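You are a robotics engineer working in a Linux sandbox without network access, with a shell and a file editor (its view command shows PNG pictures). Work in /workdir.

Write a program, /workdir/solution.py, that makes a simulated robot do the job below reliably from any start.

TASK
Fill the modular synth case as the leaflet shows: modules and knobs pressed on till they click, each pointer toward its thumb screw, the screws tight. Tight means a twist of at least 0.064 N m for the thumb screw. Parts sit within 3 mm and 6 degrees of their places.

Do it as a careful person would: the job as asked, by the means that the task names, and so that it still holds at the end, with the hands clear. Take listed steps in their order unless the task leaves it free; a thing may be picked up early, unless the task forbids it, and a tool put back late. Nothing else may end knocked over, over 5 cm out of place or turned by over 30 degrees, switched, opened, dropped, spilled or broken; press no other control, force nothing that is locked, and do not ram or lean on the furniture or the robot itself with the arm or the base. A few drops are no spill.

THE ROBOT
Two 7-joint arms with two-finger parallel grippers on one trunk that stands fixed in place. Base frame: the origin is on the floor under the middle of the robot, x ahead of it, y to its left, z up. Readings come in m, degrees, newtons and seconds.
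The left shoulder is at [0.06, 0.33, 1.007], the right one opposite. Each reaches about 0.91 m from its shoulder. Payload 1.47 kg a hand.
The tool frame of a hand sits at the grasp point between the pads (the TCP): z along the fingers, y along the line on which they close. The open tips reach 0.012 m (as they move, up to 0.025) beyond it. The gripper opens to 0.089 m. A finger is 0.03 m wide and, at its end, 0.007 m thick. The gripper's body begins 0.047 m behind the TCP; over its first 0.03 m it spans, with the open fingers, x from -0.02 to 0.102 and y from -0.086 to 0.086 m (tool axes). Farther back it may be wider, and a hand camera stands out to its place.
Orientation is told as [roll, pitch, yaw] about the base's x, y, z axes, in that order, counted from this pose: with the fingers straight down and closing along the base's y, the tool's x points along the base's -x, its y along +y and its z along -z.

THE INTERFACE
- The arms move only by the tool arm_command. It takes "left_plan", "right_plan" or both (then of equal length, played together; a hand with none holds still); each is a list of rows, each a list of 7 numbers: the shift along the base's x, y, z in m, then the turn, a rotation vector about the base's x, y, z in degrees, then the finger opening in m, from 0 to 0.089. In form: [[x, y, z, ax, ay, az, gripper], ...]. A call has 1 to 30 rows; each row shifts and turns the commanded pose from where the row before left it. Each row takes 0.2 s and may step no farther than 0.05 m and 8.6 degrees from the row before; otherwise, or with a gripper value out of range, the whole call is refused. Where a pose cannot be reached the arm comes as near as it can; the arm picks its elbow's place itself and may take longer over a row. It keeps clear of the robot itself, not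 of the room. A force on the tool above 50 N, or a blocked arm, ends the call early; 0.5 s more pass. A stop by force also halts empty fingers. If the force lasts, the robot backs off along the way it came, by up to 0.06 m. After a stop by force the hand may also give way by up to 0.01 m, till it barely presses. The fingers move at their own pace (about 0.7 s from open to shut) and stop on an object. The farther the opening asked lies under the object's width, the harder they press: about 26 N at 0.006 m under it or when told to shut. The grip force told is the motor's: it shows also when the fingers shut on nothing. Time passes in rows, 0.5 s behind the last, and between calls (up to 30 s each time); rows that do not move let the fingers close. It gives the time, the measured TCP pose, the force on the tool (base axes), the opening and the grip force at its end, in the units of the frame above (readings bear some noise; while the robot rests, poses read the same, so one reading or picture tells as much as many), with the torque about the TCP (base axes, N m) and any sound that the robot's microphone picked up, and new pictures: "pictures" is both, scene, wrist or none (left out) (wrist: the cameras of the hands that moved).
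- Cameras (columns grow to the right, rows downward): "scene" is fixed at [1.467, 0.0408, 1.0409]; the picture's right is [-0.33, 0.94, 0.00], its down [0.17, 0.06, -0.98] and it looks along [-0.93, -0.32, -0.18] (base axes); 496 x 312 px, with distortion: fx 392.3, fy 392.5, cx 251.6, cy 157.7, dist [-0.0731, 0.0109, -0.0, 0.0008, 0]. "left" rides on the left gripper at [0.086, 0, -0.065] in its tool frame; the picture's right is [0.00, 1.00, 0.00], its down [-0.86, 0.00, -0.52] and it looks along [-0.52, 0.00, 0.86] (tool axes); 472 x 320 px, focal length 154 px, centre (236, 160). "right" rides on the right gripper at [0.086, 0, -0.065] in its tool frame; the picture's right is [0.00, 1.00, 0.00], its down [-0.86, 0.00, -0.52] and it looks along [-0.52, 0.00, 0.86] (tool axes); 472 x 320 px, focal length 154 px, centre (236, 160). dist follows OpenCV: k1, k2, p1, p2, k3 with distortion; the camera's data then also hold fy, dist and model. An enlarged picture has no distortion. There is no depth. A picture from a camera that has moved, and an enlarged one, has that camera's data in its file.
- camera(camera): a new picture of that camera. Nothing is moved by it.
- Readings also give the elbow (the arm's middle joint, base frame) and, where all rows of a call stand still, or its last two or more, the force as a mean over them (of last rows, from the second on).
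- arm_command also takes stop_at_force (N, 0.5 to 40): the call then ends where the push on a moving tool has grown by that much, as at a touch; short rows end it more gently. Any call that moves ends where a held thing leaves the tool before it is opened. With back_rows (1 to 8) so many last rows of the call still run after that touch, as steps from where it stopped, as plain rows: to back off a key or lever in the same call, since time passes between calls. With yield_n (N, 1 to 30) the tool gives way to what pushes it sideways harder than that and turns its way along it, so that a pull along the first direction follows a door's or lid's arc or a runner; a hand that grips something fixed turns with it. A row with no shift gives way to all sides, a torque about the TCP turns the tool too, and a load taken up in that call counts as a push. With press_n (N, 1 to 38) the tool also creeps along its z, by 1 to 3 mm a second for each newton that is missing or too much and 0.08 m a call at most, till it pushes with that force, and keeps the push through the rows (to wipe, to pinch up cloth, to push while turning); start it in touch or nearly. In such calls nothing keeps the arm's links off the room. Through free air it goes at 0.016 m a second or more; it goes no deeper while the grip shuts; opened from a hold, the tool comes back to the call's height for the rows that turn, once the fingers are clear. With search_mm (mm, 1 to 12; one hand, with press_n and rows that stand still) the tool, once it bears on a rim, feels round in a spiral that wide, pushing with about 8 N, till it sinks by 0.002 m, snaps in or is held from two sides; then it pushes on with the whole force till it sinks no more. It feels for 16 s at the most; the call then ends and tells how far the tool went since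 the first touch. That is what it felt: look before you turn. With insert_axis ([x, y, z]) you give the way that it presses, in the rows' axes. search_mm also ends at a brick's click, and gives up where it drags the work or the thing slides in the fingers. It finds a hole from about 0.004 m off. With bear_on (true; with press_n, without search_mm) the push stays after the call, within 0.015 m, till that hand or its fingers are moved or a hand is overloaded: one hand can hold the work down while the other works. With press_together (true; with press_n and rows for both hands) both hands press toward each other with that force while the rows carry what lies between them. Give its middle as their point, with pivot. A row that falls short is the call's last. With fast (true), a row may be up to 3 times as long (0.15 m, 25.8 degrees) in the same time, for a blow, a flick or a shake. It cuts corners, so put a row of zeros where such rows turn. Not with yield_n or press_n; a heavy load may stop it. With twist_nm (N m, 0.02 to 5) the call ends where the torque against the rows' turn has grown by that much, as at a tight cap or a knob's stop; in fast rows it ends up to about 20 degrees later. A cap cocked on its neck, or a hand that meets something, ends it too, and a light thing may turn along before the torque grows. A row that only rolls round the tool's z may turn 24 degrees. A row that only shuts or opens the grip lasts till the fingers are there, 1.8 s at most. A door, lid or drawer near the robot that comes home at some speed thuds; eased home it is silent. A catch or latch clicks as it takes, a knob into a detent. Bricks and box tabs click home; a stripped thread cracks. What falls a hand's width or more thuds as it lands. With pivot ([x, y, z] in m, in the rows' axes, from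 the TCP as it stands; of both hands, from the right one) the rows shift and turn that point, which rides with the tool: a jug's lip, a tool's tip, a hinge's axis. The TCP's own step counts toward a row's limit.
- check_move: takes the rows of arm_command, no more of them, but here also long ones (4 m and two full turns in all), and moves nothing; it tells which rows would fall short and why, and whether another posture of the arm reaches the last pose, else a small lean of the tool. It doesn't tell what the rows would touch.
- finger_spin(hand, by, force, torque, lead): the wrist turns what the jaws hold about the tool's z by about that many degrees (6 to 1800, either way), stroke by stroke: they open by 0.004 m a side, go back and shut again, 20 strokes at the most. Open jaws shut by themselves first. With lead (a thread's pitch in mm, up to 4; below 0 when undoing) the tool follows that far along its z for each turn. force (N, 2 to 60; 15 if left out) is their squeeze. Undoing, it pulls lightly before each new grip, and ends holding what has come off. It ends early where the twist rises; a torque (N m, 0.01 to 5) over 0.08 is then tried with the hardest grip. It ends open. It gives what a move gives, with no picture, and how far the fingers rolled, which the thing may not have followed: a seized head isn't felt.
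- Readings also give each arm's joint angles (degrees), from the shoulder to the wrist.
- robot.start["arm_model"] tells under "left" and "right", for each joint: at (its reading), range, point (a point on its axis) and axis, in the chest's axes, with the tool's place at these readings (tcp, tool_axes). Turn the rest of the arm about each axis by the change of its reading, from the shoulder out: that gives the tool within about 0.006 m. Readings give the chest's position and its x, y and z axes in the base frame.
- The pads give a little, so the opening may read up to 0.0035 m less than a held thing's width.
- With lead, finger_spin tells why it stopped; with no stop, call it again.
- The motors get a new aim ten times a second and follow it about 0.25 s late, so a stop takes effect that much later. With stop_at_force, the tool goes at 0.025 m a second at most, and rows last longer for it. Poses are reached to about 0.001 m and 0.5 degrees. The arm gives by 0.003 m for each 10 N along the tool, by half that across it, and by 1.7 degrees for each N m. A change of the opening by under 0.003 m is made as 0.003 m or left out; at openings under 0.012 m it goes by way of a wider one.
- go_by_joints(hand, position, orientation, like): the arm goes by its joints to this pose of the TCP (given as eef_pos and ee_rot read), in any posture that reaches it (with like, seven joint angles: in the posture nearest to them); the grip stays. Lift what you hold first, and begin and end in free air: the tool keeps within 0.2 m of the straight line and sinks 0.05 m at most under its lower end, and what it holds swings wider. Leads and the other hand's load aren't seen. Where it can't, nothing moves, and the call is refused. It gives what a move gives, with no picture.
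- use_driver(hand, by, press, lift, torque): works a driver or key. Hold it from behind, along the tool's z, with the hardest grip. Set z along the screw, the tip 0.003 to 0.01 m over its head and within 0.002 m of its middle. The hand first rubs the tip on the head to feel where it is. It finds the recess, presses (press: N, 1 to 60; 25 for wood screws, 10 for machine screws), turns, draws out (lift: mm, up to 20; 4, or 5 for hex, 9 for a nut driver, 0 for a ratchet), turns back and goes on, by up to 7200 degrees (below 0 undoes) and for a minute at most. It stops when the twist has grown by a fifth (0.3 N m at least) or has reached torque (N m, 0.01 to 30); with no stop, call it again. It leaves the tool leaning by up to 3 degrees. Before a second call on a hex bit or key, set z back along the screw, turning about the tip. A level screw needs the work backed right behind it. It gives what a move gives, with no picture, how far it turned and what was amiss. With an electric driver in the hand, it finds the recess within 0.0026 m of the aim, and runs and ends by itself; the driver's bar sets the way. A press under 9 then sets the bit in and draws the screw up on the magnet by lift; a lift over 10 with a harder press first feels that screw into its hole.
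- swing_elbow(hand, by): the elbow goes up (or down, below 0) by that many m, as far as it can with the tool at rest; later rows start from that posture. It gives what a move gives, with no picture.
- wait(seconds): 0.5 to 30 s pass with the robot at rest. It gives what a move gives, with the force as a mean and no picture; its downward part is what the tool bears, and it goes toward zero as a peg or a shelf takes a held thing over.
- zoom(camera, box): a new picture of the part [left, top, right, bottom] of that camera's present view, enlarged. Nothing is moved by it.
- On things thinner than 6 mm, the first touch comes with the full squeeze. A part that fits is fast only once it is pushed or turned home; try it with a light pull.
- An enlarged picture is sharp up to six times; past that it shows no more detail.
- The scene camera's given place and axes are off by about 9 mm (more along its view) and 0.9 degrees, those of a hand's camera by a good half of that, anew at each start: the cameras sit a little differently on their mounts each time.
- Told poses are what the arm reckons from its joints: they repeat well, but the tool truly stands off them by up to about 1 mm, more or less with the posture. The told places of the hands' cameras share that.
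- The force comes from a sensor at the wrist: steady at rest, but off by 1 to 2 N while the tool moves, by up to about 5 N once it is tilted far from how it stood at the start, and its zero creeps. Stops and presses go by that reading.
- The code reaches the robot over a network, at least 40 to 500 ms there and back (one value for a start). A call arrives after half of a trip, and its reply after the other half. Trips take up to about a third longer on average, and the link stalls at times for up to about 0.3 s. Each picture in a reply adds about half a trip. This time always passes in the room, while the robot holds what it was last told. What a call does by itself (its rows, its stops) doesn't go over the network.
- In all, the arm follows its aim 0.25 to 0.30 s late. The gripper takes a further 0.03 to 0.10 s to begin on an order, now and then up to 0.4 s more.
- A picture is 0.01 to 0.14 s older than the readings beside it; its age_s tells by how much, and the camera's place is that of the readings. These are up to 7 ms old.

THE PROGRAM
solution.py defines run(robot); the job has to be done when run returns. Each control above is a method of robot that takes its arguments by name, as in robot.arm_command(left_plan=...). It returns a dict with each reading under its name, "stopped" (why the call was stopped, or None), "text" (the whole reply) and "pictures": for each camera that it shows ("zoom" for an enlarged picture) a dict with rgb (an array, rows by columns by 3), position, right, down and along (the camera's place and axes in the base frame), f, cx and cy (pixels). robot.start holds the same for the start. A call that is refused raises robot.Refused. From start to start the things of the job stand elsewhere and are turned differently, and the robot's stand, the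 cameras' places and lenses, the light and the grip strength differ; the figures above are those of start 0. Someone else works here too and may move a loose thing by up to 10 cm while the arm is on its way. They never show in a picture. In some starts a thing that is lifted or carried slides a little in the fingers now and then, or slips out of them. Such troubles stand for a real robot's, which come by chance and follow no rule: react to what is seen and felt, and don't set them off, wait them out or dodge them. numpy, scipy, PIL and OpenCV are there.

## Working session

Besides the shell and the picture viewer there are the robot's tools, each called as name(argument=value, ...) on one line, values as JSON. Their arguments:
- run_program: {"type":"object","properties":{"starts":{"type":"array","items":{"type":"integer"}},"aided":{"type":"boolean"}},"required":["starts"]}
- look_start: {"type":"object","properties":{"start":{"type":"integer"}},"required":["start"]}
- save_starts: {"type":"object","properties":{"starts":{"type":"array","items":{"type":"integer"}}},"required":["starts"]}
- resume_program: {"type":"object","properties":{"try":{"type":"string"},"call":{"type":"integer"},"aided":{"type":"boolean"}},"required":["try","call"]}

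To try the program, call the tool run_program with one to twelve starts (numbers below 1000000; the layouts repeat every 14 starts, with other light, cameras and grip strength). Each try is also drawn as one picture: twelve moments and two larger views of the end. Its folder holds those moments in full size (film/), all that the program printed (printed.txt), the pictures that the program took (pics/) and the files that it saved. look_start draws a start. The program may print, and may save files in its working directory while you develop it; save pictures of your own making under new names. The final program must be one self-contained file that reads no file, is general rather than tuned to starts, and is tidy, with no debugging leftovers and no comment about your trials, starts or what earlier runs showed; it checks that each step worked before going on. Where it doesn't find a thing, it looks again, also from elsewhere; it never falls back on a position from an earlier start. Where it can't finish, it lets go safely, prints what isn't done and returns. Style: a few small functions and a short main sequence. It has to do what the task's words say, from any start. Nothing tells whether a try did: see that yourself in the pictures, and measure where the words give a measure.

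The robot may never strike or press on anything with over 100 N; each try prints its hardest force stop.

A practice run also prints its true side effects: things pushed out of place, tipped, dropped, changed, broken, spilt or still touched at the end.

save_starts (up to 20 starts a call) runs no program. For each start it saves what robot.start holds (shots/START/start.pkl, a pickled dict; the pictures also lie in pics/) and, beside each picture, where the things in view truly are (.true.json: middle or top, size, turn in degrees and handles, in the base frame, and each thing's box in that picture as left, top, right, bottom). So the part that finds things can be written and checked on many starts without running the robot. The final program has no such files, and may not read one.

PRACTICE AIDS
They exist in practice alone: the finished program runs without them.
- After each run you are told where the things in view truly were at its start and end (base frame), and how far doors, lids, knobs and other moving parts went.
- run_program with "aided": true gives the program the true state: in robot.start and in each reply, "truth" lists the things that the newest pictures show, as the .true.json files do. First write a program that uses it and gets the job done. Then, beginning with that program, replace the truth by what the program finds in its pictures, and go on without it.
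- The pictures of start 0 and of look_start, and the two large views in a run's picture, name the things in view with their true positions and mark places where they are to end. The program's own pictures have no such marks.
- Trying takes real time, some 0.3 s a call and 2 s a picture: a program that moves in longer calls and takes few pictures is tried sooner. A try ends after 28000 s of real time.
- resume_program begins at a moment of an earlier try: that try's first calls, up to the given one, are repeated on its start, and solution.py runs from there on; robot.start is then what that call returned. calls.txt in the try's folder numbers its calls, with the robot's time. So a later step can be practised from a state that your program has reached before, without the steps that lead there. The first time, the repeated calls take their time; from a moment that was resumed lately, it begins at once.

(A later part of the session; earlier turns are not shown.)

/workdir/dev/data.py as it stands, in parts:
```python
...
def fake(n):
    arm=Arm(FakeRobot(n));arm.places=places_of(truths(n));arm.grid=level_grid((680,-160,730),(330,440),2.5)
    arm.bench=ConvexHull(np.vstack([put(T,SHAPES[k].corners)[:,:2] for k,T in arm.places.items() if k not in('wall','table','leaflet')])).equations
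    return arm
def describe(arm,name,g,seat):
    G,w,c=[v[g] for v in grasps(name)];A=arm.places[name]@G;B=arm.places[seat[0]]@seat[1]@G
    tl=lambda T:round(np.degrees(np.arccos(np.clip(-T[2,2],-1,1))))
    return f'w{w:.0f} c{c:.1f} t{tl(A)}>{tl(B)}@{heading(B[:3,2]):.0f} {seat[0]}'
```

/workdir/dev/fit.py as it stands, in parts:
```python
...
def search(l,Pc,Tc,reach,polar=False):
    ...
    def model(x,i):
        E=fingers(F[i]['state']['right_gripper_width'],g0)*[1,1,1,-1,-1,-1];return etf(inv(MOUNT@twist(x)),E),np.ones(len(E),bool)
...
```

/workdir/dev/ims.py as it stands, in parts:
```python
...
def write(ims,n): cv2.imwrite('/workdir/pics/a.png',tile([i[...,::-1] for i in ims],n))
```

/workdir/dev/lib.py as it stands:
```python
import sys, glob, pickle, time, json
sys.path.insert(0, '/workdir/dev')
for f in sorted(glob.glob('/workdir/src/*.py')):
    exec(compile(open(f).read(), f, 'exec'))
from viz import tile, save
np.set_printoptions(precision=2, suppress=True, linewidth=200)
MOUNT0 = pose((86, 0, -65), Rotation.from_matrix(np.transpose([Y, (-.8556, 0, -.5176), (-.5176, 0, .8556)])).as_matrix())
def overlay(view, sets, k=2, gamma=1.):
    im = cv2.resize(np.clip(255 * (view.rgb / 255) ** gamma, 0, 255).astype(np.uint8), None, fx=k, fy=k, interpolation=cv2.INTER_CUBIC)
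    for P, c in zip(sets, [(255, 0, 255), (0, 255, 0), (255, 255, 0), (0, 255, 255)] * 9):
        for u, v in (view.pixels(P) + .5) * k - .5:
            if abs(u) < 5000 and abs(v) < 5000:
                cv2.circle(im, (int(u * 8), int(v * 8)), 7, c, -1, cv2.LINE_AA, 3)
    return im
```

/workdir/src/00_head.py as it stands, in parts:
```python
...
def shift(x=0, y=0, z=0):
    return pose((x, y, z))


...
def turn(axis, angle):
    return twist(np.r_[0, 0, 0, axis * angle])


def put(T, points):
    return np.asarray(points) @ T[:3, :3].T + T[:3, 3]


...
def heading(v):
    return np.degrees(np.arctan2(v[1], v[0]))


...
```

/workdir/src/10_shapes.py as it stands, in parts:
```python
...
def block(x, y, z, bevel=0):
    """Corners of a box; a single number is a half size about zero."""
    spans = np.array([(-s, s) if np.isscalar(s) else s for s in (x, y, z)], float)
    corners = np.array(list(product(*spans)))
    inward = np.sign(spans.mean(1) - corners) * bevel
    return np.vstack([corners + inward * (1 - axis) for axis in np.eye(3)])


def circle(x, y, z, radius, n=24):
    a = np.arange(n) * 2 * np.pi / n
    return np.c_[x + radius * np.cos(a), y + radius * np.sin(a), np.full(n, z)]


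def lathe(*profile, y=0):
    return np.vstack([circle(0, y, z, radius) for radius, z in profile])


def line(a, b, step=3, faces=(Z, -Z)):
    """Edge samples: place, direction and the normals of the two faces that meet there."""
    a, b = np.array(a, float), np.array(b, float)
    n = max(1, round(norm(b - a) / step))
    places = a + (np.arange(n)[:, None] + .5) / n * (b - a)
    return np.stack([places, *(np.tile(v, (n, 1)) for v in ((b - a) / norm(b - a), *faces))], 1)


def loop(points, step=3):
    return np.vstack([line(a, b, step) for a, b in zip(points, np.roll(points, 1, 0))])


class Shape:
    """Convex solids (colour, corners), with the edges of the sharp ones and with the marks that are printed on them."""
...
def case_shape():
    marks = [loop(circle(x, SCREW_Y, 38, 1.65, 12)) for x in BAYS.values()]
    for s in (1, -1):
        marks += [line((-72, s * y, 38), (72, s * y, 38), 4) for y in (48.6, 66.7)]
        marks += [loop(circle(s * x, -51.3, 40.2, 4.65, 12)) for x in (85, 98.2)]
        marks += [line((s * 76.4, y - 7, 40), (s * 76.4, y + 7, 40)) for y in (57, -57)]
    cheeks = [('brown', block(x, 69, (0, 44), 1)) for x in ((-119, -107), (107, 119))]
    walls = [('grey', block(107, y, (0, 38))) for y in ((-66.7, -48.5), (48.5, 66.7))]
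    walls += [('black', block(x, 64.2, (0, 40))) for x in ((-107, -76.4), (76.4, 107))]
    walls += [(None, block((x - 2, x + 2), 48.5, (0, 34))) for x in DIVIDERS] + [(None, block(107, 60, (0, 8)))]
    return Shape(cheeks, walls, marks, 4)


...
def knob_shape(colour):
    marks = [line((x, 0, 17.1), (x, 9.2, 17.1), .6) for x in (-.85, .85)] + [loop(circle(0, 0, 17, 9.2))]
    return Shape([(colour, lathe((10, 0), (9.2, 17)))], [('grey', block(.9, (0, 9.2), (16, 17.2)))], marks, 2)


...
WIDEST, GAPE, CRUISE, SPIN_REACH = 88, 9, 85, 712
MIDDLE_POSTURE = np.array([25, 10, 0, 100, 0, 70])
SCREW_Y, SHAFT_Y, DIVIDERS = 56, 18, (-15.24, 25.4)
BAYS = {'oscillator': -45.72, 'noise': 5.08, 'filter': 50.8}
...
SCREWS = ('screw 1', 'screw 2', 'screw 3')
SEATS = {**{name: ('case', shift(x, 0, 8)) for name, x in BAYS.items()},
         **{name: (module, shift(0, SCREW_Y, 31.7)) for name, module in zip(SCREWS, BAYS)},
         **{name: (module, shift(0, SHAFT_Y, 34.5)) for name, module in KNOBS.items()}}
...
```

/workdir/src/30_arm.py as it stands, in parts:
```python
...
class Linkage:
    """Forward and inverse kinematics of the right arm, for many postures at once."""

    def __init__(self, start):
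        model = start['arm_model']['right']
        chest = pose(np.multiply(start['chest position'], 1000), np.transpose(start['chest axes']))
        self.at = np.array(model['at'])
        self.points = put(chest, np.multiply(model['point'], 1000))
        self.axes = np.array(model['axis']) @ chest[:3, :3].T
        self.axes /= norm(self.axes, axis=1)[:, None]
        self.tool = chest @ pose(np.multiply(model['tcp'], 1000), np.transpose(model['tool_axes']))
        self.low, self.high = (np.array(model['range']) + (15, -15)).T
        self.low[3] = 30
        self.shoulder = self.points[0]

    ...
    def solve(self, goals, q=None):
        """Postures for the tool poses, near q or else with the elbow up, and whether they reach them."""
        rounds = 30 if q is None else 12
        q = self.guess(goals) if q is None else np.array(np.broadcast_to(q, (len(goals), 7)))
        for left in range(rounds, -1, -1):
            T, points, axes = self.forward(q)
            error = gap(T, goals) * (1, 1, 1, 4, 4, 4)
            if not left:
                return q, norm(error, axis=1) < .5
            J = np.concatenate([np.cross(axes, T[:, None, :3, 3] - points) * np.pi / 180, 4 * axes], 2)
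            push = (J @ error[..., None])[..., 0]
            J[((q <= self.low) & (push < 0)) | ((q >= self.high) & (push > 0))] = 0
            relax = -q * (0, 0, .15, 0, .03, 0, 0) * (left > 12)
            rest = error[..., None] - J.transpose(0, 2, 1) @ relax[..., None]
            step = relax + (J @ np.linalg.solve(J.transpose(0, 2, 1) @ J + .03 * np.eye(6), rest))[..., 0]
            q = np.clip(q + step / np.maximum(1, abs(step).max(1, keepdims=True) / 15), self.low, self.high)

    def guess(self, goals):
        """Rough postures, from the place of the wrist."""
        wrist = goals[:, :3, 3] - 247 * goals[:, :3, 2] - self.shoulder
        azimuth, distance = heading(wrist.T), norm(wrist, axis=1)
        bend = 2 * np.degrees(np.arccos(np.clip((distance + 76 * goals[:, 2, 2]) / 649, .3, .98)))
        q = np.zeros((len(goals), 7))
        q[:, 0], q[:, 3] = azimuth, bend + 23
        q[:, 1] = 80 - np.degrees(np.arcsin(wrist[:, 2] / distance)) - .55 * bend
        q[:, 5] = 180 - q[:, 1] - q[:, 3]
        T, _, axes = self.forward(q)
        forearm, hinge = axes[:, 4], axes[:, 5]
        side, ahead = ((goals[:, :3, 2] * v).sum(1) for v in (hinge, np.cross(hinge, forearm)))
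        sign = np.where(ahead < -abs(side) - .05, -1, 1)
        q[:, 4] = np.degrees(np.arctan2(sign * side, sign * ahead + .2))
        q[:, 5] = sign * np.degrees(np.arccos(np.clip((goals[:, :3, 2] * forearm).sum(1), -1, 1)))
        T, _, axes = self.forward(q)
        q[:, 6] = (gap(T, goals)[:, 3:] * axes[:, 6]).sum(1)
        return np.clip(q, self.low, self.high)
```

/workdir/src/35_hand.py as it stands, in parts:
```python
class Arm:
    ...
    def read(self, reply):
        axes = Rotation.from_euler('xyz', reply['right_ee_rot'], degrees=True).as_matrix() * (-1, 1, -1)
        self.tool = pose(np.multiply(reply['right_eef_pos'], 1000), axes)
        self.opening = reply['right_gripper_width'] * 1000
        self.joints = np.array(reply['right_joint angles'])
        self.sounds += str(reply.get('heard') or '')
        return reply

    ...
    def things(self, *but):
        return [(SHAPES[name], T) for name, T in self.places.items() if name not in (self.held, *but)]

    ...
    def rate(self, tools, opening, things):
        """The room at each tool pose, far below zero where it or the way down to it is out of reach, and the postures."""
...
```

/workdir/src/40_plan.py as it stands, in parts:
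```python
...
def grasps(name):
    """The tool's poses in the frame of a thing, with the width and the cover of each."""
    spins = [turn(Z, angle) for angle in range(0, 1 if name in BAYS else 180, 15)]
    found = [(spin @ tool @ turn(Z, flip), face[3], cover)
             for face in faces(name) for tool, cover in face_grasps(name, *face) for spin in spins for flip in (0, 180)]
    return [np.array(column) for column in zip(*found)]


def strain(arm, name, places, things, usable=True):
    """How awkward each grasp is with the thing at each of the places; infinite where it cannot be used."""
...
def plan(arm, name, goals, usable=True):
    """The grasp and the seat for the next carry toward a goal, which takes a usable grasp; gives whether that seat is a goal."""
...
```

View /workdir/pics/a.png

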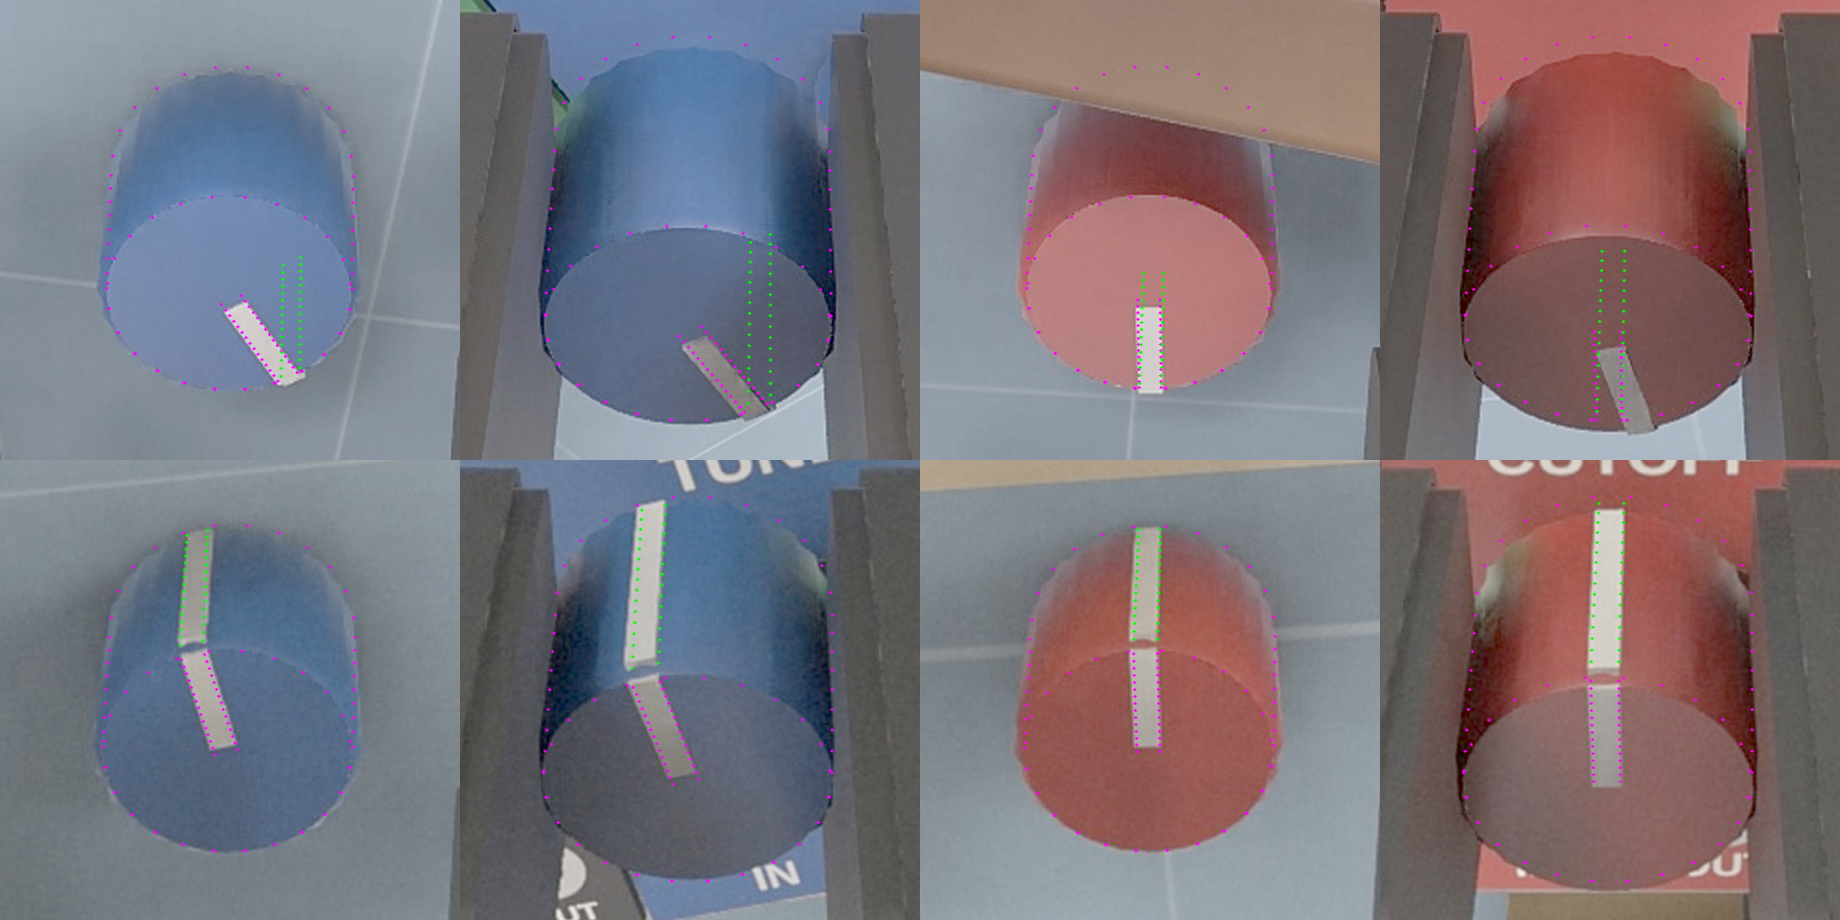

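```bash
cd /workdir; grep -E "finger_spin|'press_n': 8|'stop_at_force': 3" runs/017_start2/trace.txt | tail -9 | sed 's/  */ /g' | cut -c1-420; cat dev/t_lay.py; python dev/t_lay.py
```

```text
[280 t836] * finger_spin {'hand': 'right', 'by': 1800, 'lead': 0.7, 'torque': 0.1} | stop: the twist at the wrist rose to the torque asked for | heard: None F [0.1, 0.0, -0.1] T [-0.02, 0.04, -0.02] p [0.6985, -0.2, 0.7963] w 0.0247 q [9.9, 44.4, 2.3, 82.0, -2.4, 51.1, 10.5] {'fingers rolled': 2.0, 'strokes': 2}
[306 t875] * arm_command {'stop_at_force': 3} | stop: stopped in row 6 : touch | heard: None F [0.2, -0.1, 0.2] T [0.03, 0.03, -0.02] p [0.6528, -0.1927, 0.8015] w 0.0161 q [11.0, 36.9, 2.5, 93.5, -2.3, 48.8, 10.5] {}
[307 t893] * arm_command {'press_n': 8, 'search_mm': 3, 'insert_axis': [0, 0, -1]} | stop: | heard: None F [0.5, 2.5, 6.1] T [0.01, -0.01, -0.1] p [0.6497, -0.1941, 0.8009] w 0.0161 q [10.6, 35.5, 2.8, 96.5, -2.1, 45.8, 9.8] {'the right tool went since the first touch': [-0.0031, -0.0012, -0.0008]}
[308 t953] * finger_spin {'hand': 'right', 'by': 1800, 'lead': 0.7, 'torque': 0.1} | stop: | heard: None F [0.1, 0.2, 0.0] T [-0.04, 0.06, -0.04] p [0.6509, -0.1941, 0.798] w 0.0247 q [38.0, 40.3, -30.2, 95.2, 25.1, 48.9, 164.5] {'fingers rolled': 1070.0, 'strokes': 7}
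[309 t1022] * finger_spin {'hand': 'right', 'by': 1800, 'lead': 0.7, 'torque': 0.1} | stop: | heard: None F [0.0, 0.0, -0.1] T [-0.03, 0.05, -0.02] p [0.6511, -0.1944, 0.7953] w 0.0247 q [38.1, 41.0, -30.5, 94.7, 25.2, 49.4, 164.8] {'fingers rolled': 1080.0, 'strokes': 7}
[310 t1041] * finger_spin {'hand': 'right', 'by': 1800, 'lead': 0.7, 'torque': 0.1} | stop: the twist at the wrist rose to the torque asked for | heard: None F [-0.1, 0.0, -0.1] T [-0.02, 0.02, -0.03] p [0.6513, -0.1944, 0.7958] w 0.0247 q [10.8, 36.5, 2.7, 95.5, -2.8, 46.2, 9.0] {'fingers rolled': 1.0, 'strokes': 2}
[339 t1086] * arm_command {'stop_at_force': 3} | stop: stopped in row 5 : touch | heard: None F [0.0, 0.0, 0.1] T [-0.03, 0.04, -0.03] p [0.7522, -0.1726, 0.8104] w 0.0197 q [7.2, 58.7, 10.1, 54.8, -7.9, 64.3, -35.9] {}
[367 t1130] * arm_command {'stop_at_force': 3} | stop: stopped in row 5 : touch | heard: None F [-0.1, -0.1, 0.4] T [-0.04, 0.03, -0.01] p [0.6581, -0.156, 0.8107] w 0.0197 q [2.1, 39.7, 17.2, 89.2, -11.7, 51.7, -58.5] {}
[370 t1144] * arm_command {'stop_at_force': 32} | stop: stopped in row 6 : touch | heard: snap F [1.4, 0.6, -1.3] T [0.08, 0.06, -0.07] p [0.6569, -0.157, 0.7959] w 0.0197 q [1.3, 40.2, 17.4, 91.5, -11.3, 47.8, -58.4] {}
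from data import *
ims=[]
for s in range(14):
    arm=fake(s);P=arm.places
    d=[round(norm((put(P['case'],(x,56,0))-arm.linkage.shoulder)[:2])) for x in BAYS.values()]
    print(s,d,'case',P['case'][:2,3],round(heading(P['case'][:,0])),'block',P['block'][:2,3].round(),round(norm((P['block'][:3,3]-arm.linkage.shoulder)[:2])),[n for n in LOOSE if n not in P])
    im=plan_image(P);cv2.putText(im,str(s),(10,40),0,1.5,(0,0,0),3);ims.append(cv2.resize(im,None,fx=.52,fy=.52,interpolation=cv2.INTER_AREA))
ims+= [ims[0]*0+255]*2
cv2.imwrite('/workdir/pics/a.png',np.vstack([np.hstack(ims[i:i+4]) for i in range(0,16,4)])[...,::-1])
0 [754, 766, 779] case [ 758. -198.] -63 block [ 525. -372.] 467 []
1 [748, 697, 651] case [ 744. -173.] -169 block [ 525. -272.] 469 []
2 [777, 727, 683] case [ 776. -121.] -180 block [ 525. -222.] 477 []
3 [691, 739, 782] case [ 741. -107.] 2 block [ 525. -272.] 468 []
4 [745, 730, 719] case [ 701. -111.] -88 block [ 525. -172.] 491 []
5 [721, 705, 694] case [ 702. -209.] -97 block [ 525. -372.] 467 []
6 [749, 699, 653] case [ 748. -199.] -168 block [ 525. -272.] 469 []
7 [779, 771, 765] case [ 770. -239.] -92 block [ 525. -272.] 469 []
8 [640, 669, 697] case [726. -79.] 77 block [ 525. -272.] 469 []
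9 [724, 673, 627] case [ 738. -287.] 180 block [ 525. -372.] 467 []
10 [758, 760, 764] case [ 748. -183.] -74 block [ 525. -372.] 467 []
11 [570, 572, 577] case [ 687. -316.] 88 block [ 525. -372.] 467 []
12 [819, 856, 890] case [806.  -1.] -16 block [ 525. -172.] 491 []
13 [660, 710, 755] case [ 754. -237.] 5 block [ 525. -272.] 469 []
```

View /workdir/pics/a.png

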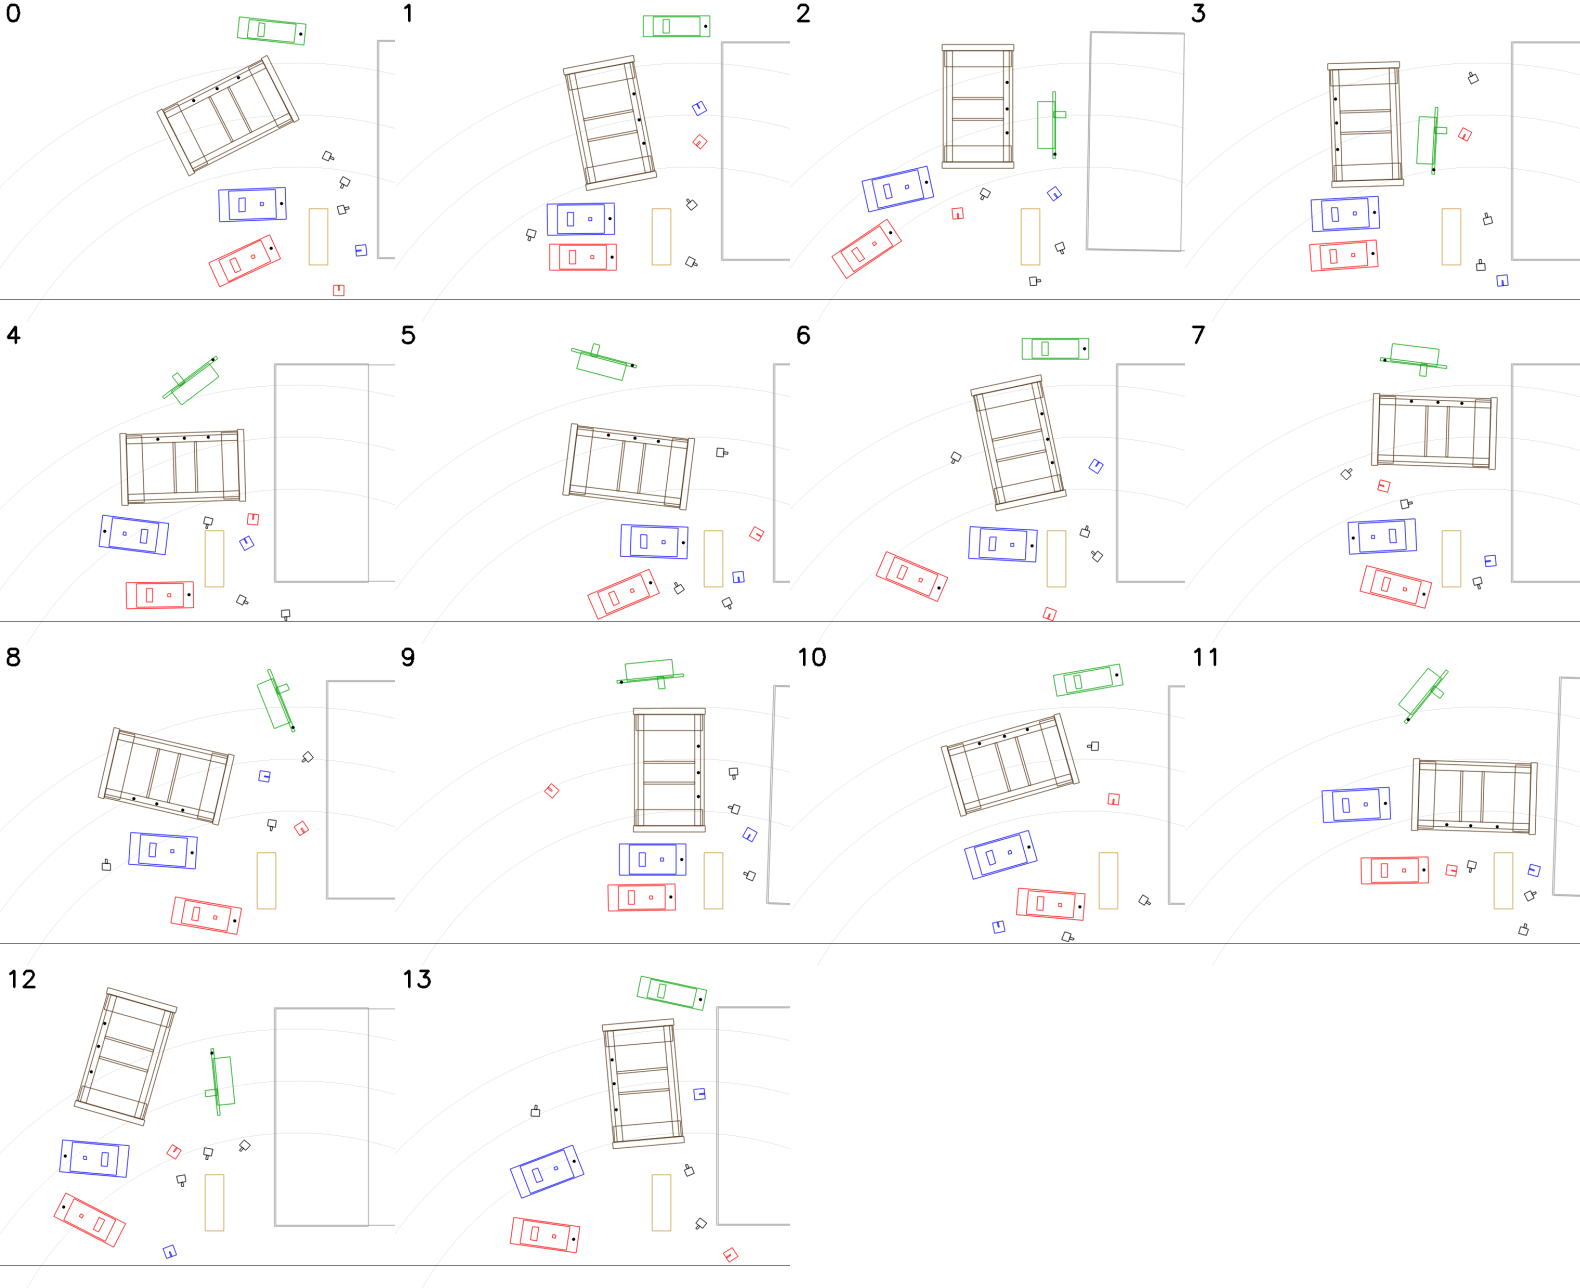

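```bash
cd /workdir; cp -r src src_v1; python - <<'E'
import re
def sub(f,a,b,n=1):
    s=open(f).read(); assert s.count(a)>=1,(f,a); open(f,'w').write(s.replace(a,b) if n==0 else s.replace(a,b,n))
f='src/30_arm.py'
sub(f,'''        self.low, self.high = (np.array(model['range']) + (15, -15)).T
        self.low[3] = 30
''','''        low, high = (np.array(model['range']) + (15, -15)).T
        self.low, self.high = np.maximum(low, (-90, -40, -15, 30, -125, 10, -180)), np.minimum(high, (90, 180, 15, 180, 125, 180, 180))
''')
sub(f,'''        sign = np.where(ahead < -abs(side) - .05, -1, 1)
        q[:, 4] = np.degrees(np.arctan2(sign * side, sign * ahead + .2))
        q[:, 5] = sign * np.degrees(np.arccos(np.clip((goals[:, :3, 2] * forearm).sum(1), -1, 1)))
''','''        q[:, 4] = np.degrees(np.arctan2(side, ahead + .2))
        q[:, 5] = np.degrees(np.arccos(np.clip((goals[:, :3, 2] * forearm).sum(1), -1, 1)))
''')
sub(f,'''"""Forward and inverse kinematics of the right arm, for many postures at once."""''','''"""Forward and inverse kinematics of the right arm, for many postures at once; it keeps the elbow up and the wrist bent."""''')
sub(f,'''"""Postures for the tool poses, near q or else with the elbow up, and whether they reach them."""''','''"""Postures for the tool poses, near q if that is given, and whether they reach them."""''')
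sub(f,"relax = -q * (0, 0, .15, 0, .03, 0, 0) * (left > 12)","relax = -q * (0, 0, .3, 0, 0, 0, 0) * (left > 12)")
f='src/10_shapes.py'
sub(f,'''    marks = [line((x, 0, 17.1), (x, 9.2, 17.1), .6) for x in (-.85, .85)] + [loop(circle(0, 0, 17, 9.2))]
    return Shape([(colour, lathe((10, 0), (9.2, 17)))], [('grey', block(.9, (0, 9.2), (16, 17.2)))], marks, 2)''',
'''    marks = [line((x, .8, 17.1), (x, 9.2, 17.1), .8) for x in (-.95, .95)] + [loop(circle(0, 0, 17, 9.2)), loop(circle(0, 0, 0, 3.2))]
    return Shape([(colour, lathe((9.8, 0), (9.8, 16), (9.2, 17)))], [('grey', block(1, (0, 9.2), (16, 17.2)))], marks, 2)''')
sub(f,"walls = [('grey', block(107, y, (0, 38)))","walls = [('grey', block(107, y, (0, 37.2)))")
E
cat > dev/t_screw.py <<'E'
from data import *
for s in map(int,sys.argv[1:]):
    arm=fake(s)
    for n in BAYS: arm.places[n]=arm.places['case']@SEATS[n][1]; arm.bases[n]='case'
    out=[]
    holes=sorted((-36,0,36),key=lambda x:-norm(put(arm.places['block'],(x,0,0))-arm.linkage.shoulder))
    for n,x in zip(SCREWS,holes):
        hole=shift(x,0,16)
        try:
            g,seat,last=plan(arm,n,[('block', hole @ shift(z=-3) @ turn(Z, a) @ turn(Y, 5) @ shift(z=4)) for a in range(0, 360, 15)])
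            B=arm.places[seat[0]]@seat[1]@grasps(n)[0][g]
            r,q=arm.rate(B[None],25,arm.things(n))
            out.append(describe(arm,n,g,seat)+f' {r[0]:.0f} {q[0].round().astype(int)}')
        except Trouble as e: out.append(str(e))
        arm.places[n]=arm.places['block']@hole
    print(s,' | '.join(out))
E
time python dev/t_screw.py 0 1 2 3 4 5 6 7 8 9 10 11 12 13 | sed 's/  */ /g; s/w16 //g'
```

```text
0 c0.6 t10>75@-105 block 3 [ 21 60 0 80 -53 100 148] | c0.6 t10>75@-90 block 3 [ 25 47 0 106 -62 87 155] | c0.6 t10>75@-90 block 3 [ 26 43 0 113 -61 86 159]
1 c0.6 t10>75@-75 block 3 [ 35 49 0 101 -66 86 152] | c1.0 t0>0@0 table 3 [ 25 30 0 114 0 36 85] | c0.6 t10>75@-90 block 3 [ 37 49 0 100 -51 94 156]
2 c0.6 t10>75@-75 block 3 [ 39 53 0 93 -62 90 150] | c0.6 t10>75@-90 block 3 [ 39 58 0 83 -50 100 150] | c0.6 t10>75@-90 block 3 [ 41 54 0 92 -47 99 154]
3 c0.6 t10>75@-90 block 3 [ 33 58 0 84 -55 97 148] | c0.6 t10>75@-90 block 3 [ 35 53 0 93 -53 95 152] | c1.0 t0>0@0 table 3 [ 30 31 0 112 0 37 90]
4 c1.0 t0>0@0 table 3 [ 30 32 0 111 0 37 0] | c0.6 t10>75@-90 block 3 [ 43 64 0 71 -47 106 148] | c0.6 t0>0@0 table 3 [ 30 34 0 108 0 39 0]
5 c0.6 t10>75@-90 block 3 [ 23 51 0 98 -63 88 151] | c0.6 t10>75@-90 block 3 [ 25 47 0 106 -62 87 155] | c0.6 t10>75@-90 block 3 [ 26 43 0 113 -61 86 159]
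6 c1.0 t0>0@0 table 3 [ 30 31 0 112 0 37 90] | c0.6 t10>75@-90 block 3 [ 35 53 0 93 -53 95 152] | c1.0 t0>0@0 table 3 [ 30 32 0 111 0 37 0]
7 c1.0 t0>0@0 table 3 [ 26 32 0 111 0 37 -4] | c0.6 t10>75@-90 block 3 [ 35 53 0 93 -53 95 152] | c0.6 t10>75@-90 block 3 [ 37 49 0 100 -51 94 156]
8 c0.6 t10>75@-90 block 3 [ 33 58 0 84 -55 97 148] | c0.6 t10>75@-90 block 3 [ 35 53 0 93 -53 95 152] | c1.0 t10>10@30 table 2 [ 30 28 0 122 0 21 0]
9 c1.0 t0>0@0 table 3 [ 19 32 0 110 0 38 -11] | c1.0 t0>0@0 table 3 [ 19 32 0 110 0 38 -11] | c1.0 t0>0@0 table 3 [ 20 32 0 111 0 37 80]
10 no grasp takes the screw 1 there | c0.6 t10>75@-90 block 3 [ 25 47 0 106 -62 87 155] | c0.6 t10>75@-90 block 3 [ 26 43 0 113 -61 86 159]
11 no grasp takes the screw 1 there | c1.0 t0>0@0 table 3 [ 23 32 0 111 0 37 -7] | c0.6 t10>75@-90 block 3 [ 26 43 0 113 -61 86 159]
12 c0.6 t10>75@-75 block 3 [ 44 58 0 83 -58 95 147] | c0.6 t10>75@-90 block 3 [ 43 64 0 71 -47 106 148] | c1.0 t0>0@0 table 3 [ 30 32 0 111 0 37 0]
13 c0.6 t10>75@-90 block 3 [ 33 58 0 84 -55 97 148] | c1.0 t10>10@30 table 2 [ 30 28 0 122 0 21 0] | c0.6 t10>75@-90 block 3 [ 37 49 0 100 -51 94 156]
real	1m38.976s
user	1m48.384s
sys	0m1.049s
```

```bash
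cd /workdir; cat > dev/sub.py <<'E'
def sub(f,a,b,n=1):
    f='/workdir/src/'+f if '/' not in f else f
    s=open(f).read(); assert s.count(a)>=1,(f,a); open(f,'w').write(s.replace(a,b) if n==0 else s.replace(a,b,n))
def put_def(f,name,text):
    """replace a top-level def or method"""
    import re
    f='/workdir/src/'+f; s=open(f).read()
    m=re.search(r'^( *)def '+name+r'\(',s,re.M); assert m,(f,name)
    ind=m.group(1); e=re.search(r'\n+(?=^'+ind+r'[^\s]|^[^\s]|\Z)',s[m.end():],re.M)
    open(f,'w').write(s[:m.start()]+text.strip('\n')+s[m.end()+e.start():])
E
cp src_v1/30_arm.py src/30_arm.py; python - <<'E'
import sys; sys.path.insert(0,'dev')
from sub import *
f='30_arm.py'
sub(f,'''        self.low, self.high = (np.array(model['range']) + (15, -15)).T
        self.low[3] = 30
''','''        self.low, self.high = np.clip((np.array(model['range']) + (8, -8)).T, *POSTURE_LIMITS)
''')
sub(f,"sign = np.where(ahead < -abs(side) - .05, -1, 1)","sign = np.where((ahead < -abs(side) - .05) & (ahead > -.6), -1, 1)")
sub('10_shapes.py',"MIDDLE_POSTURE = ","POSTURE_LIMITS = (-90, -40, -25, 30, -125, -35, -180), (90, 180, 25, 180, 125, 180, 180)\nMIDDLE_POSTURE = ")
E
time python dev/t_screw.py 0 1 3 4 6 7 8 | sed 's/  */ /g; s/w16 //g' & python dev/t_screw.py 9 10 11 12 13 2 5 | sed 's/  */ /g; s/w16 //g'; wait
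```

```text
9 c1.0 t0>0@0 table 3 [ 19 32 0 110 0 38 -11] | c1.0 t0>0@0 table 3 [ 19 32 0 110 0 38 -11] | c1.0 t0>0@0 table 3 [ 20 32 0 111 0 37 80]
10 no grasp takes the screw 1 there | c0.6 t10>75@-90 block 3 [ 29 47 -5 106 -59 85 154] | c0.6 t10>75@-90 block 3 [ 30 43 -5 114 -58 84 158]
11 c0.6 t10>75@-60 block 3 [ 28 37 -5 126 -91 71 162] | c1.0 t0>0@0 table 3 [ 23 32 0 111 0 37 -7] | c0.6 t10>75@-90 block 3 [ 30 43 -5 114 -58 84 158]
12 c0.6 t10>75@-90 block 3 [ 44 70 -6 60 -46 106 141] | c0.6 t10>75@-90 block 3 [ 46 64 -5 72 -44 104 146] | c1.0 t0>0@0 table 3 [ 30 32 0 111 0 37 0]
13 c0.6 t10>75@-90 block 3 [ 37 58 -5 84 -51 94 147] | c1.0 t10>10@30 table 2 [ 30 28 0 122 0 21 0] | c0.6 t10>75@-90 block 3 [ 40 49 -4 101 -49 92 155]
2 c0.6 t10>75@-75 block 3 [ 44 53 -6 94 -58 87 148] | c0.6 t10>75@-90 block 3 [ 42 58 -5 84 -47 98 149] | c0.6 t10>75@-90 block 3 [ 44 54 -4 92 -45 97 153]
5 c0.6 t10>75@-90 block 3 [ 28 51 -6 98 -60 86 150] | c0.6 t10>75@-90 block 3 [ 29 47 -5 106 -59 85 154] | c0.6 t10>75@-90 block 3 [ 30 43 -5 114 -58 84 158]
0 c0.6 t10>75@-105 block 3 [ 24 60 -5 80 -49 97 146] | c0.6 t10>75@-90 block 3 [ 29 47 -5 106 -59 85 154] | c0.6 t10>75@-90 block 3 [ 30 43 -5 114 -58 84 158]
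1 c0.6 t10>75@-75 block 3 [ 39 49 -6 102 -63 83 151] | c1.0 t0>0@0 table 3 [ 25 30 0 114 0 36 85] | c0.6 t10>75@-90 block 3 [ 40 49 -4 101 -49 92 155]
3 c0.6 t10>75@-90 block 3 [ 37 58 -5 84 -51 94 147] | c0.6 t10>75@-90 block 3 [ 38 53 -5 93 -50 93 151] | c1.0 t0>0@0 table 3 [ 30 31 0 112 0 37 90]
4 c1.0 t0>0@0 table 3 [ 30 32 0 111 0 37 0] | c0.6 t10>75@-90 block 3 [ 46 64 -5 72 -44 104 146] | c0.6 t0>0@0 table 3 [ 30 34 0 108 0 39 0]
6 c1.0 t0>0@0 table 3 [ 30 31 0 112 0 37 90] | c0.6 t10>75@-90 block 3 [ 38 53 -5 93 -50 93 151] | c1.0 t0>0@0 table 3 [ 30 32 0 111 0 37 0]
7 c1.0 t0>0@0 table 3 [ 26 32 0 111 0 37 -4] | c0.6 t10>75@-90 block 3 [ 38 53 -5 93 -50 93 151] | c0.6 t10>75@-90 block 3 [ 40 49 -4 101 -49 92 155]
8 c0.6 t10>75@-90 block 3 [ 37 58 -5 84 -51 94 147] | c0.6 t10>75@-90 block 3 [ 38 53 -5 93 -50 93 151] | c1.0 t10>10@30 table 2 [ 30 28 0 122 0 21 0]
real	1m16.795s
user	1m16.770s
sys	0m1.023s
```

```bash
cd /workdir; cat > dev/t.py <<'E'
from data import *
arm=fake(10)
for n in BAYS: arm.places[n]=arm.places['case']@SEATS[n][1]; arm.bases[n]='case'
n='screw 1';print(arm.places[n][:3,3])
c=strain(arm,n,[arm.places[n]],arm.things(n))[0];print(np.isfinite(c).sum())
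for x in (-36,0,36):
    hole=shift(x,0,16);P=[arm.places['block']@hole @ shift(z=-3) @ turn(Z, a) @ turn(Y, 5) @ shift(z=4) for a in range(0, 360, 15)]
    c=strain(arm,n,P,arm.things(n));print(P[0][:3,3],np.isfinite(c).sum(),sorted({round(heading((P[i]@grasps(n)[0][j])[:3,2])) for i,j in zip(*np.nonzero(np.isfinite(c)))}))
print({k:T[:2,3].round() for k,T in arm.places.items()})
G=grasps(n)[0];print(len(G))
for g,cv in zip(G[::24],grasps(n)[2][::24]): print(g[:3,3],g[:3,2],round(cv,2))
E
python dev/t.py
```

```text
[ 784.09 -339.5   738.  ]
0
[ 560.65 -372.    746.98] 4097 [-180, -179, -178, -177, -176, -175, -174, -172, -171, -170, -169, -168, -167, -166, -165, -164, -163, -162, -161, -160, -159, -157, -156, -155, -154, -153, -152, -151, -150, -149, -148, -147, -146, -145, -144, -142, -141, -140, -139, -138, -137, -136, -135, -134, -133, -132, -131, -130, -129, -128, -127, -126, -125, -124, -123, -122, -121, -120, -119, -118, -117, -116, -115, -114, -113, -112, -111, -110, -109, -108, -107, -106, -105, -104, -103, -102, -101, -100, -99, -98, -97, -96, -95, -94, -93, -92, -91, -90, -89, -88, -87, -86, -85, -84, -82, -81, -80, -79, -78, -77, -76, -75, -74, -73, -72, -71, -70, -69, -67, -66, -65, -64, -63, -62, -61, -60, -59, -58, -57, -56, -55, -54, -52, -51, -50, -49, -48, -47, -46, -45, -44, -43, -42, -41, -40, -39, -38, -37, -36, -35, -34, -33, -32, -31, -30, -29, -28, -27, -26, -25, -24, -23, -22, -21, -20, -19, -18, -17, -16, -15, -14, -13, -12, -10, -9, -8, -7, -6, -5, -4, -3, -2, -1, 0, 1, 2, 3, 5, 6, 8, 9, 10, 11, 12, 13, 14, 15, 16, 17, 18, 19, 20, 21, 23, 24, 25, 26, 27, 28, 29, 30, 31, 32, 33, 34, 35, 36, 38, 39, 40, 41, 42, 43, 44, 45, 46, 47, 48, 49, 50, 51, 53, 54, 55, 56, 57, 58, 59, 60, 61, 62, 63, 64, 65, 66, 68, 69, 70, 71, 72, 73, 74, 75, 76, 77, 78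, 79, 80, 81, 83, 84, 85, 86, 87, 88, 89, 90, 91, 92, 93, 94, 95, 96, 98, 99, 100, 101, 102, 103, 104, 105, 106, 107, 108, 109, 110, 111, 113, 114, 115, 116, 117, 118, 119, 120, 121, 122, 123, 124, 125, 126, 128, 129, 130, 131, 132, 133, 134, 135, 136, 137, 138, 139, 140, 141, 142, 143, 144, 145, 146, 147, 148, 149, 150, 151, 152, 153, 154, 155, 156, 157, 158, 159, 160, 161, 162, 163, 164, 165, 166, 167, 168, 169, 170, 171, 172, 173, 174, 175, 176, 177, 178, 179, 180]
[ 524.65 -372.    746.98] 3974 [-180, -179, -178, -177, -176, -175, -174, -172, -171, -170, -169, -168, -167, -166, -165, -164, -163, -162, -161, -160, -159, -157, -156, -155, -154, -153, -152, -151, -150, -149, -148, -147, -146, -145, -144, -142, -141, -140, -139, -138, -137, -136, -135, -134, -133, -132, -131, -130, -129, -127, -126, -125, -124, -123, -122, -121, -120, -119, -118, -117, -116, -115, -114, -112, -111, -110, -109, -108, -107, -106, -105, -104, -103, -102, -101, -100, -99, -97, -96, -95, -94, -93, -92, -91, -90, -89, -88, -87, -86, -85, -84, -82, -81, -80, -79, -78, -77, -76, -75, -74, -73, -72, -71, -70, -69, -67, -66, -65, -64, -63, -62, -61, -60, -59, -58, -57, -56, -55, -54, -52, -51, -50, -49, -48, -47, -46, -45, -44, -43, -42, -41, -40, -39, -38, -37, -36, -35, -34, -33, -32, -31, -30, -29, -28, -27, -26, -25, -24, -23, -22, -21, -20, -19, -18, -17, -16, -15, -14, -13, -12, -10, -9, -8, -7, -6, -5, -4, -3, -2, -1, 0, 1, 2, 3, 5, 6, 8, 9, 10, 11, 12, 13, 14, 15, 16, 17, 18, 19, 20, 21, 23, 24, 25, 26, 27, 28, 29, 30, 31, 32, 33, 34, 35, 36, 38, 39, 40, 41, 42, 43, 44, 45, 46, 47, 48, 49, 50, 51, 53, 54, 55, 56, 57, 58, 59, 60, 61, 62, 63, 64, 65, 66, 68, 69, 70, 71, 72, 73, 74, 75, 76, 77, 78, 79, 80, 81, 83, 84, 85, 86, 87, 88, 89, 90, 91, 92, 93, 94, 95, 96, 98, 99, 100, 101, 102, 103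, 104, 105, 106, 107, 108, 109, 110, 111, 113, 114, 115, 116, 117, 118, 119, 120, 121, 122, 123, 124, 125, 126, 128, 129, 130, 131, 132, 133, 134, 135, 136, 137, 138, 139, 140, 141, 142, 143, 144, 145, 146, 147, 148, 149, 150, 151, 152, 153, 154, 155, 156, 157, 158, 159, 160, 161, 162, 163, 164, 165, 166, 167, 168, 170, 171, 172, 173, 174, 175, 176, 177, 178, 179, 180]
[ 488.65 -372.    746.98] 4194 [-180, -179, -178, -177, -176, -175, -174, -172, -171, -170, -169, -168, -167, -166, -165, -164, -163, -162, -161, -160, -159, -157, -156, -155, -154, -153, -152, -151, -150, -149, -148, -147, -146, -145, -144, -142, -141, -140, -139, -138, -137, -136, -135, -134, -133, -132, -131, -130, -129, -127, -126, -125, -124, -123, -122, -121, -120, -119, -118, -117, -116, -115, -114, -112, -111, -110, -109, -108, -107, -106, -105, -104, -103, -102, -101, -100, -99, -97, -96, -95, -94, -93, -92, -91, -90, -89, -88, -87, -86, -85, -84, -82, -81, -80, -79, -78, -77, -76, -75, -74, -73, -72, -71, -70, -69, -67, -66, -65, -64, -63, -62, -61, -60, -59, -58, -57, -56, -55, -54, -52, -51, -50, -49, -48, -47, -46, -45, -44, -43, -42, -41, -40, -39, -38, -37, -36, -35, -34, -33, -32, -31, -30, -29, -28, -27, -26, -25, -24, -23, -22, -21, -20, -19, -18, -17, -16, -15, -14, -13, -12, -11, -10, -9, -8, -7, -6, -5, -4, -3, -2, -1, 0, 1, 2, 3, 4, 5, 6, 8, 9, 10, 11, 12, 13, 14, 15, 16, 17, 18, 19, 20, 21, 23, 24, 25, 26, 27, 28, 29, 30, 31, 32, 33, 34, 35, 36, 38, 39, 40, 41, 42, 43, 44, 45, 46, 47, 48, 49, 50, 51, 52, 53, 54, 55, 56, 57, 58, 59, 60, 61, 62, 63, 64, 65, 66, 67, 68, 69, 70, 71, 72, 73, 74, 75, 76, 77, 78, 79, 80, 81, 82, 83, 84, 85, 86, 87, 88, 89, 90, 91, 92, 93, 94, 95, 96, 98, 99, 100, 101, 102, 103, 104, 105, 106, 107, 108, 109, 110, 111, 113, 114, 115, 116, 117, 118, 119, 120,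 121, 122, 123, 124, 125, 126, 128, 129, 130, 131, 132, 133, 134, 135, 136, 137, 138, 139, 140, 141, 142, 143, 144, 145, 146, 147, 148, 149, 150, 151, 152, 153, 154, 155, 156, 157, 158, 159, 160, 161, 162, 163, 164, 165, 166, 167, 168, 170, 171, 172, 173, 174, 175, 176, 177, 178, 179, 180]
{'table': array([0., 0.]), 'case': array([ 748., -183.]), 'oscillator': array([ 735., -139.]), 'noise': array([ 749., -188.]), 'filter': array([ 762., -232.]), 'screw 1': array([ 784., -340.]), 'screw 2': array([ 485., -445.]), 'screw 3': array([ 415., -297.]), 'blue knob': array([ 436., -161.]), 'red knob': array([ 682., -382.]), 'block': array([ 525., -372.]), 'leaflet': array([ 690., -487.]), 'wall': array([ 690., -487.])}
1728
[-9.56  0.   -0.22] [0.64 0.   0.77] 1.0
[-19.42   0.    -1.08] [0.64 0.   0.77] 0.94
[-18.9    0.     1.09] [0.64 0.   0.77] 0.82
[-11.22   0.     2.31] [0.77 0.   0.64] 1.0
[-20.44   0.     2.4 ] [0.77 0.   0.64] 0.88
[-20.56   0.     0.99] [0.77 0.   0.64] 0.95
[-15.01   0.     5.92] [0.87 0.   0.5 ] 1.0
[-20.71   0.     3.78] [0.87 0.   0.5 ] 1.0
[-20.84   0.     6.01] [0.87 0.   0.5 ] 0.83
[-20.44   0.     3.32] [0.94 0.   0.34] 1.0
[-10.19   0.    10.24] [0.94 0.   0.34] 1.0
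[-20.95   0.    10.58] [0.94 0.   0.34] 0.72
[-19.11   0.    15.32] [0.98 0.   0.17] 0.63
[-11.87   0.    14.56] [0.98 0.   0.17] 0.81
[-19.     0.     3.15] [0.98 0.   0.17] 1.0
[-17.29   0.     6.5 ] [ 1.  0. -0.] 1.0
[-11.29   0.    18.5 ] [ 1.  0. -0.] 0.67
[-17.29   0.    18.5 ] [ 1.  0. -0.] 0.58
[-17.9    0.    21.84] [ 0.98  0.   -0.17] 0.63
[-19.     0.     9.85] [ 0.98  0.   -0.17] 1.0
[-19.87   0.    22.19] [ 0.98  0.   -0.17] 0.61
[-15.9    0.    25.06] [ 0.94  0.   -0.34] 0.64
[-20.44   0.     9.68] [ 0.94  0.   -0.34] 1.0
[-12.44   0.    27.54] [ 0.87  0.   -0.5 ] 0.64
[-20.71   0.     9.22] [ 0.87  0.   -0.5 ] 1.0
[-8.6   0.   29.38] [ 0.77  0.   -0.64] 0.65
[-20.56   0.    12.01] [ 0.77  0.   -0.64] 0.95
[-4.49  0.   30.52] [ 0.64  0.   -0.77] 0.65
[-19.42   0.    14.08] [ 0.64  0.   -0.77] 0.94
[-0.25  0.   30.94] [ 0.5   0.   -0.87] 0.66
[-17.31   0.    16.47] [ 0.5   0.   -0.87] 0.99
[ 3.99  0.   30.61] [ 0.34  0.   -0.94] 0.67
[-14.97   0.    18.39] [ 0.34  0.   -0.94] 1.0
[-12.27   0.    30.02] [ 0.17  0.   -0.98] 0.33
[ 7.14  0.   29.38] [ 0.17  0.   -0.98] 0.67
[-11.69   0.    20.98] [ 0.17  0.   -0.98] 1.0
[-9.    0.   22.79] [ 0.  0. -1.] 1.0
[ 0.    0.   27.79] [ 0.  0. -1.] 0.67
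[-9.    0.   27.79] [ 0.  0. -1.] 0.67
[-4.24  0.   22.77] [-0.17  0.   -0.98] 1.0
[-7.14  0.   29.38] [-0.17  0.   -0.98] 0.67
[-3.99  0.   30.61] [-0.34  0.   -0.94] 0.67
[-0.15  0.   20.7 ] [-0.34  0.   -0.94] 1.0
[ 0.25  0.   30.94] [-0.5   0.   -0.87] 0.66
[ 4.55  0.   20.38] [-0.5   0.   -0.87] 1.0
[ 4.49  0.   30.52] [-0.64  0.   -0.77] 0.65
[ 7.65  0.   18.73] [-0.64  0.   -0.77] 1.0
[ 8.6   0.   29.38] [-0.77  0.   -0.64] 0.65
[10.43  0.   17.86] [-0.77  0.   -0.64] 1.0
[12.44  0.   27.54] [-0.87  0.   -0.5 ] 0.64
[12.74  0.   15.01] [-0.87  0.   -0.5 ] 1.0
[15.9   0.   25.06] [-0.94  0.   -0.34] 0.64
[14.97  0.   13.01] [-0.94  0.   -0.34] 1.0
[12.74  0.   24.97] [-0.94  0.   -0.34] 0.55
[17.9   0.   21.84] [-0.98  0.   -0.17] 0.63
[16.04  0.    9.33] [-0.98  0.   -0.17] 1.0
[13.79  0.   22.13] [-0.98  0.   -0.17] 0.55
[16.29  0.    6.5 ] [-1.  0. -0.] 1.0
[11.29  0.   18.5 ] [-1.  0. -0.] 0.67
[11.87  0.   14.56] [-0.98  0.    0.17] 0.81
[16.04  0.    3.67] [-0.98  0.    0.17] 1.0
[10.19  0.   10.24] [-0.94  0.    0.34] 1.0
[14.37  0.    1.27] [-0.94  0.    0.34] 1.0
[12.74  0.   -2.01] [-0.87  0.    0.5 ] 1.0
[15.01  0.    5.92] [-0.87  0.    0.5 ] 1.0
[12.78  0.    6.05] [-0.87  0.    0.5 ] 1.0
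[12.63  0.    2.43] [-0.77  0.    0.64] 1.0
[10.3   0.   -3.45] [-0.77  0.    0.64] 1.0
[9.81 0.   2.18] [-0.77  0.    0.64] 1.0
[ 9.56  0.   -0.22] [-0.64  0.    0.77] 1.0
[ 8.15  0.   -0.1 ] [-0.64  0.    0.77] 1.0
[ 7.65  0.   -5.73] [-0.64  0.    0.77] 1.0
```

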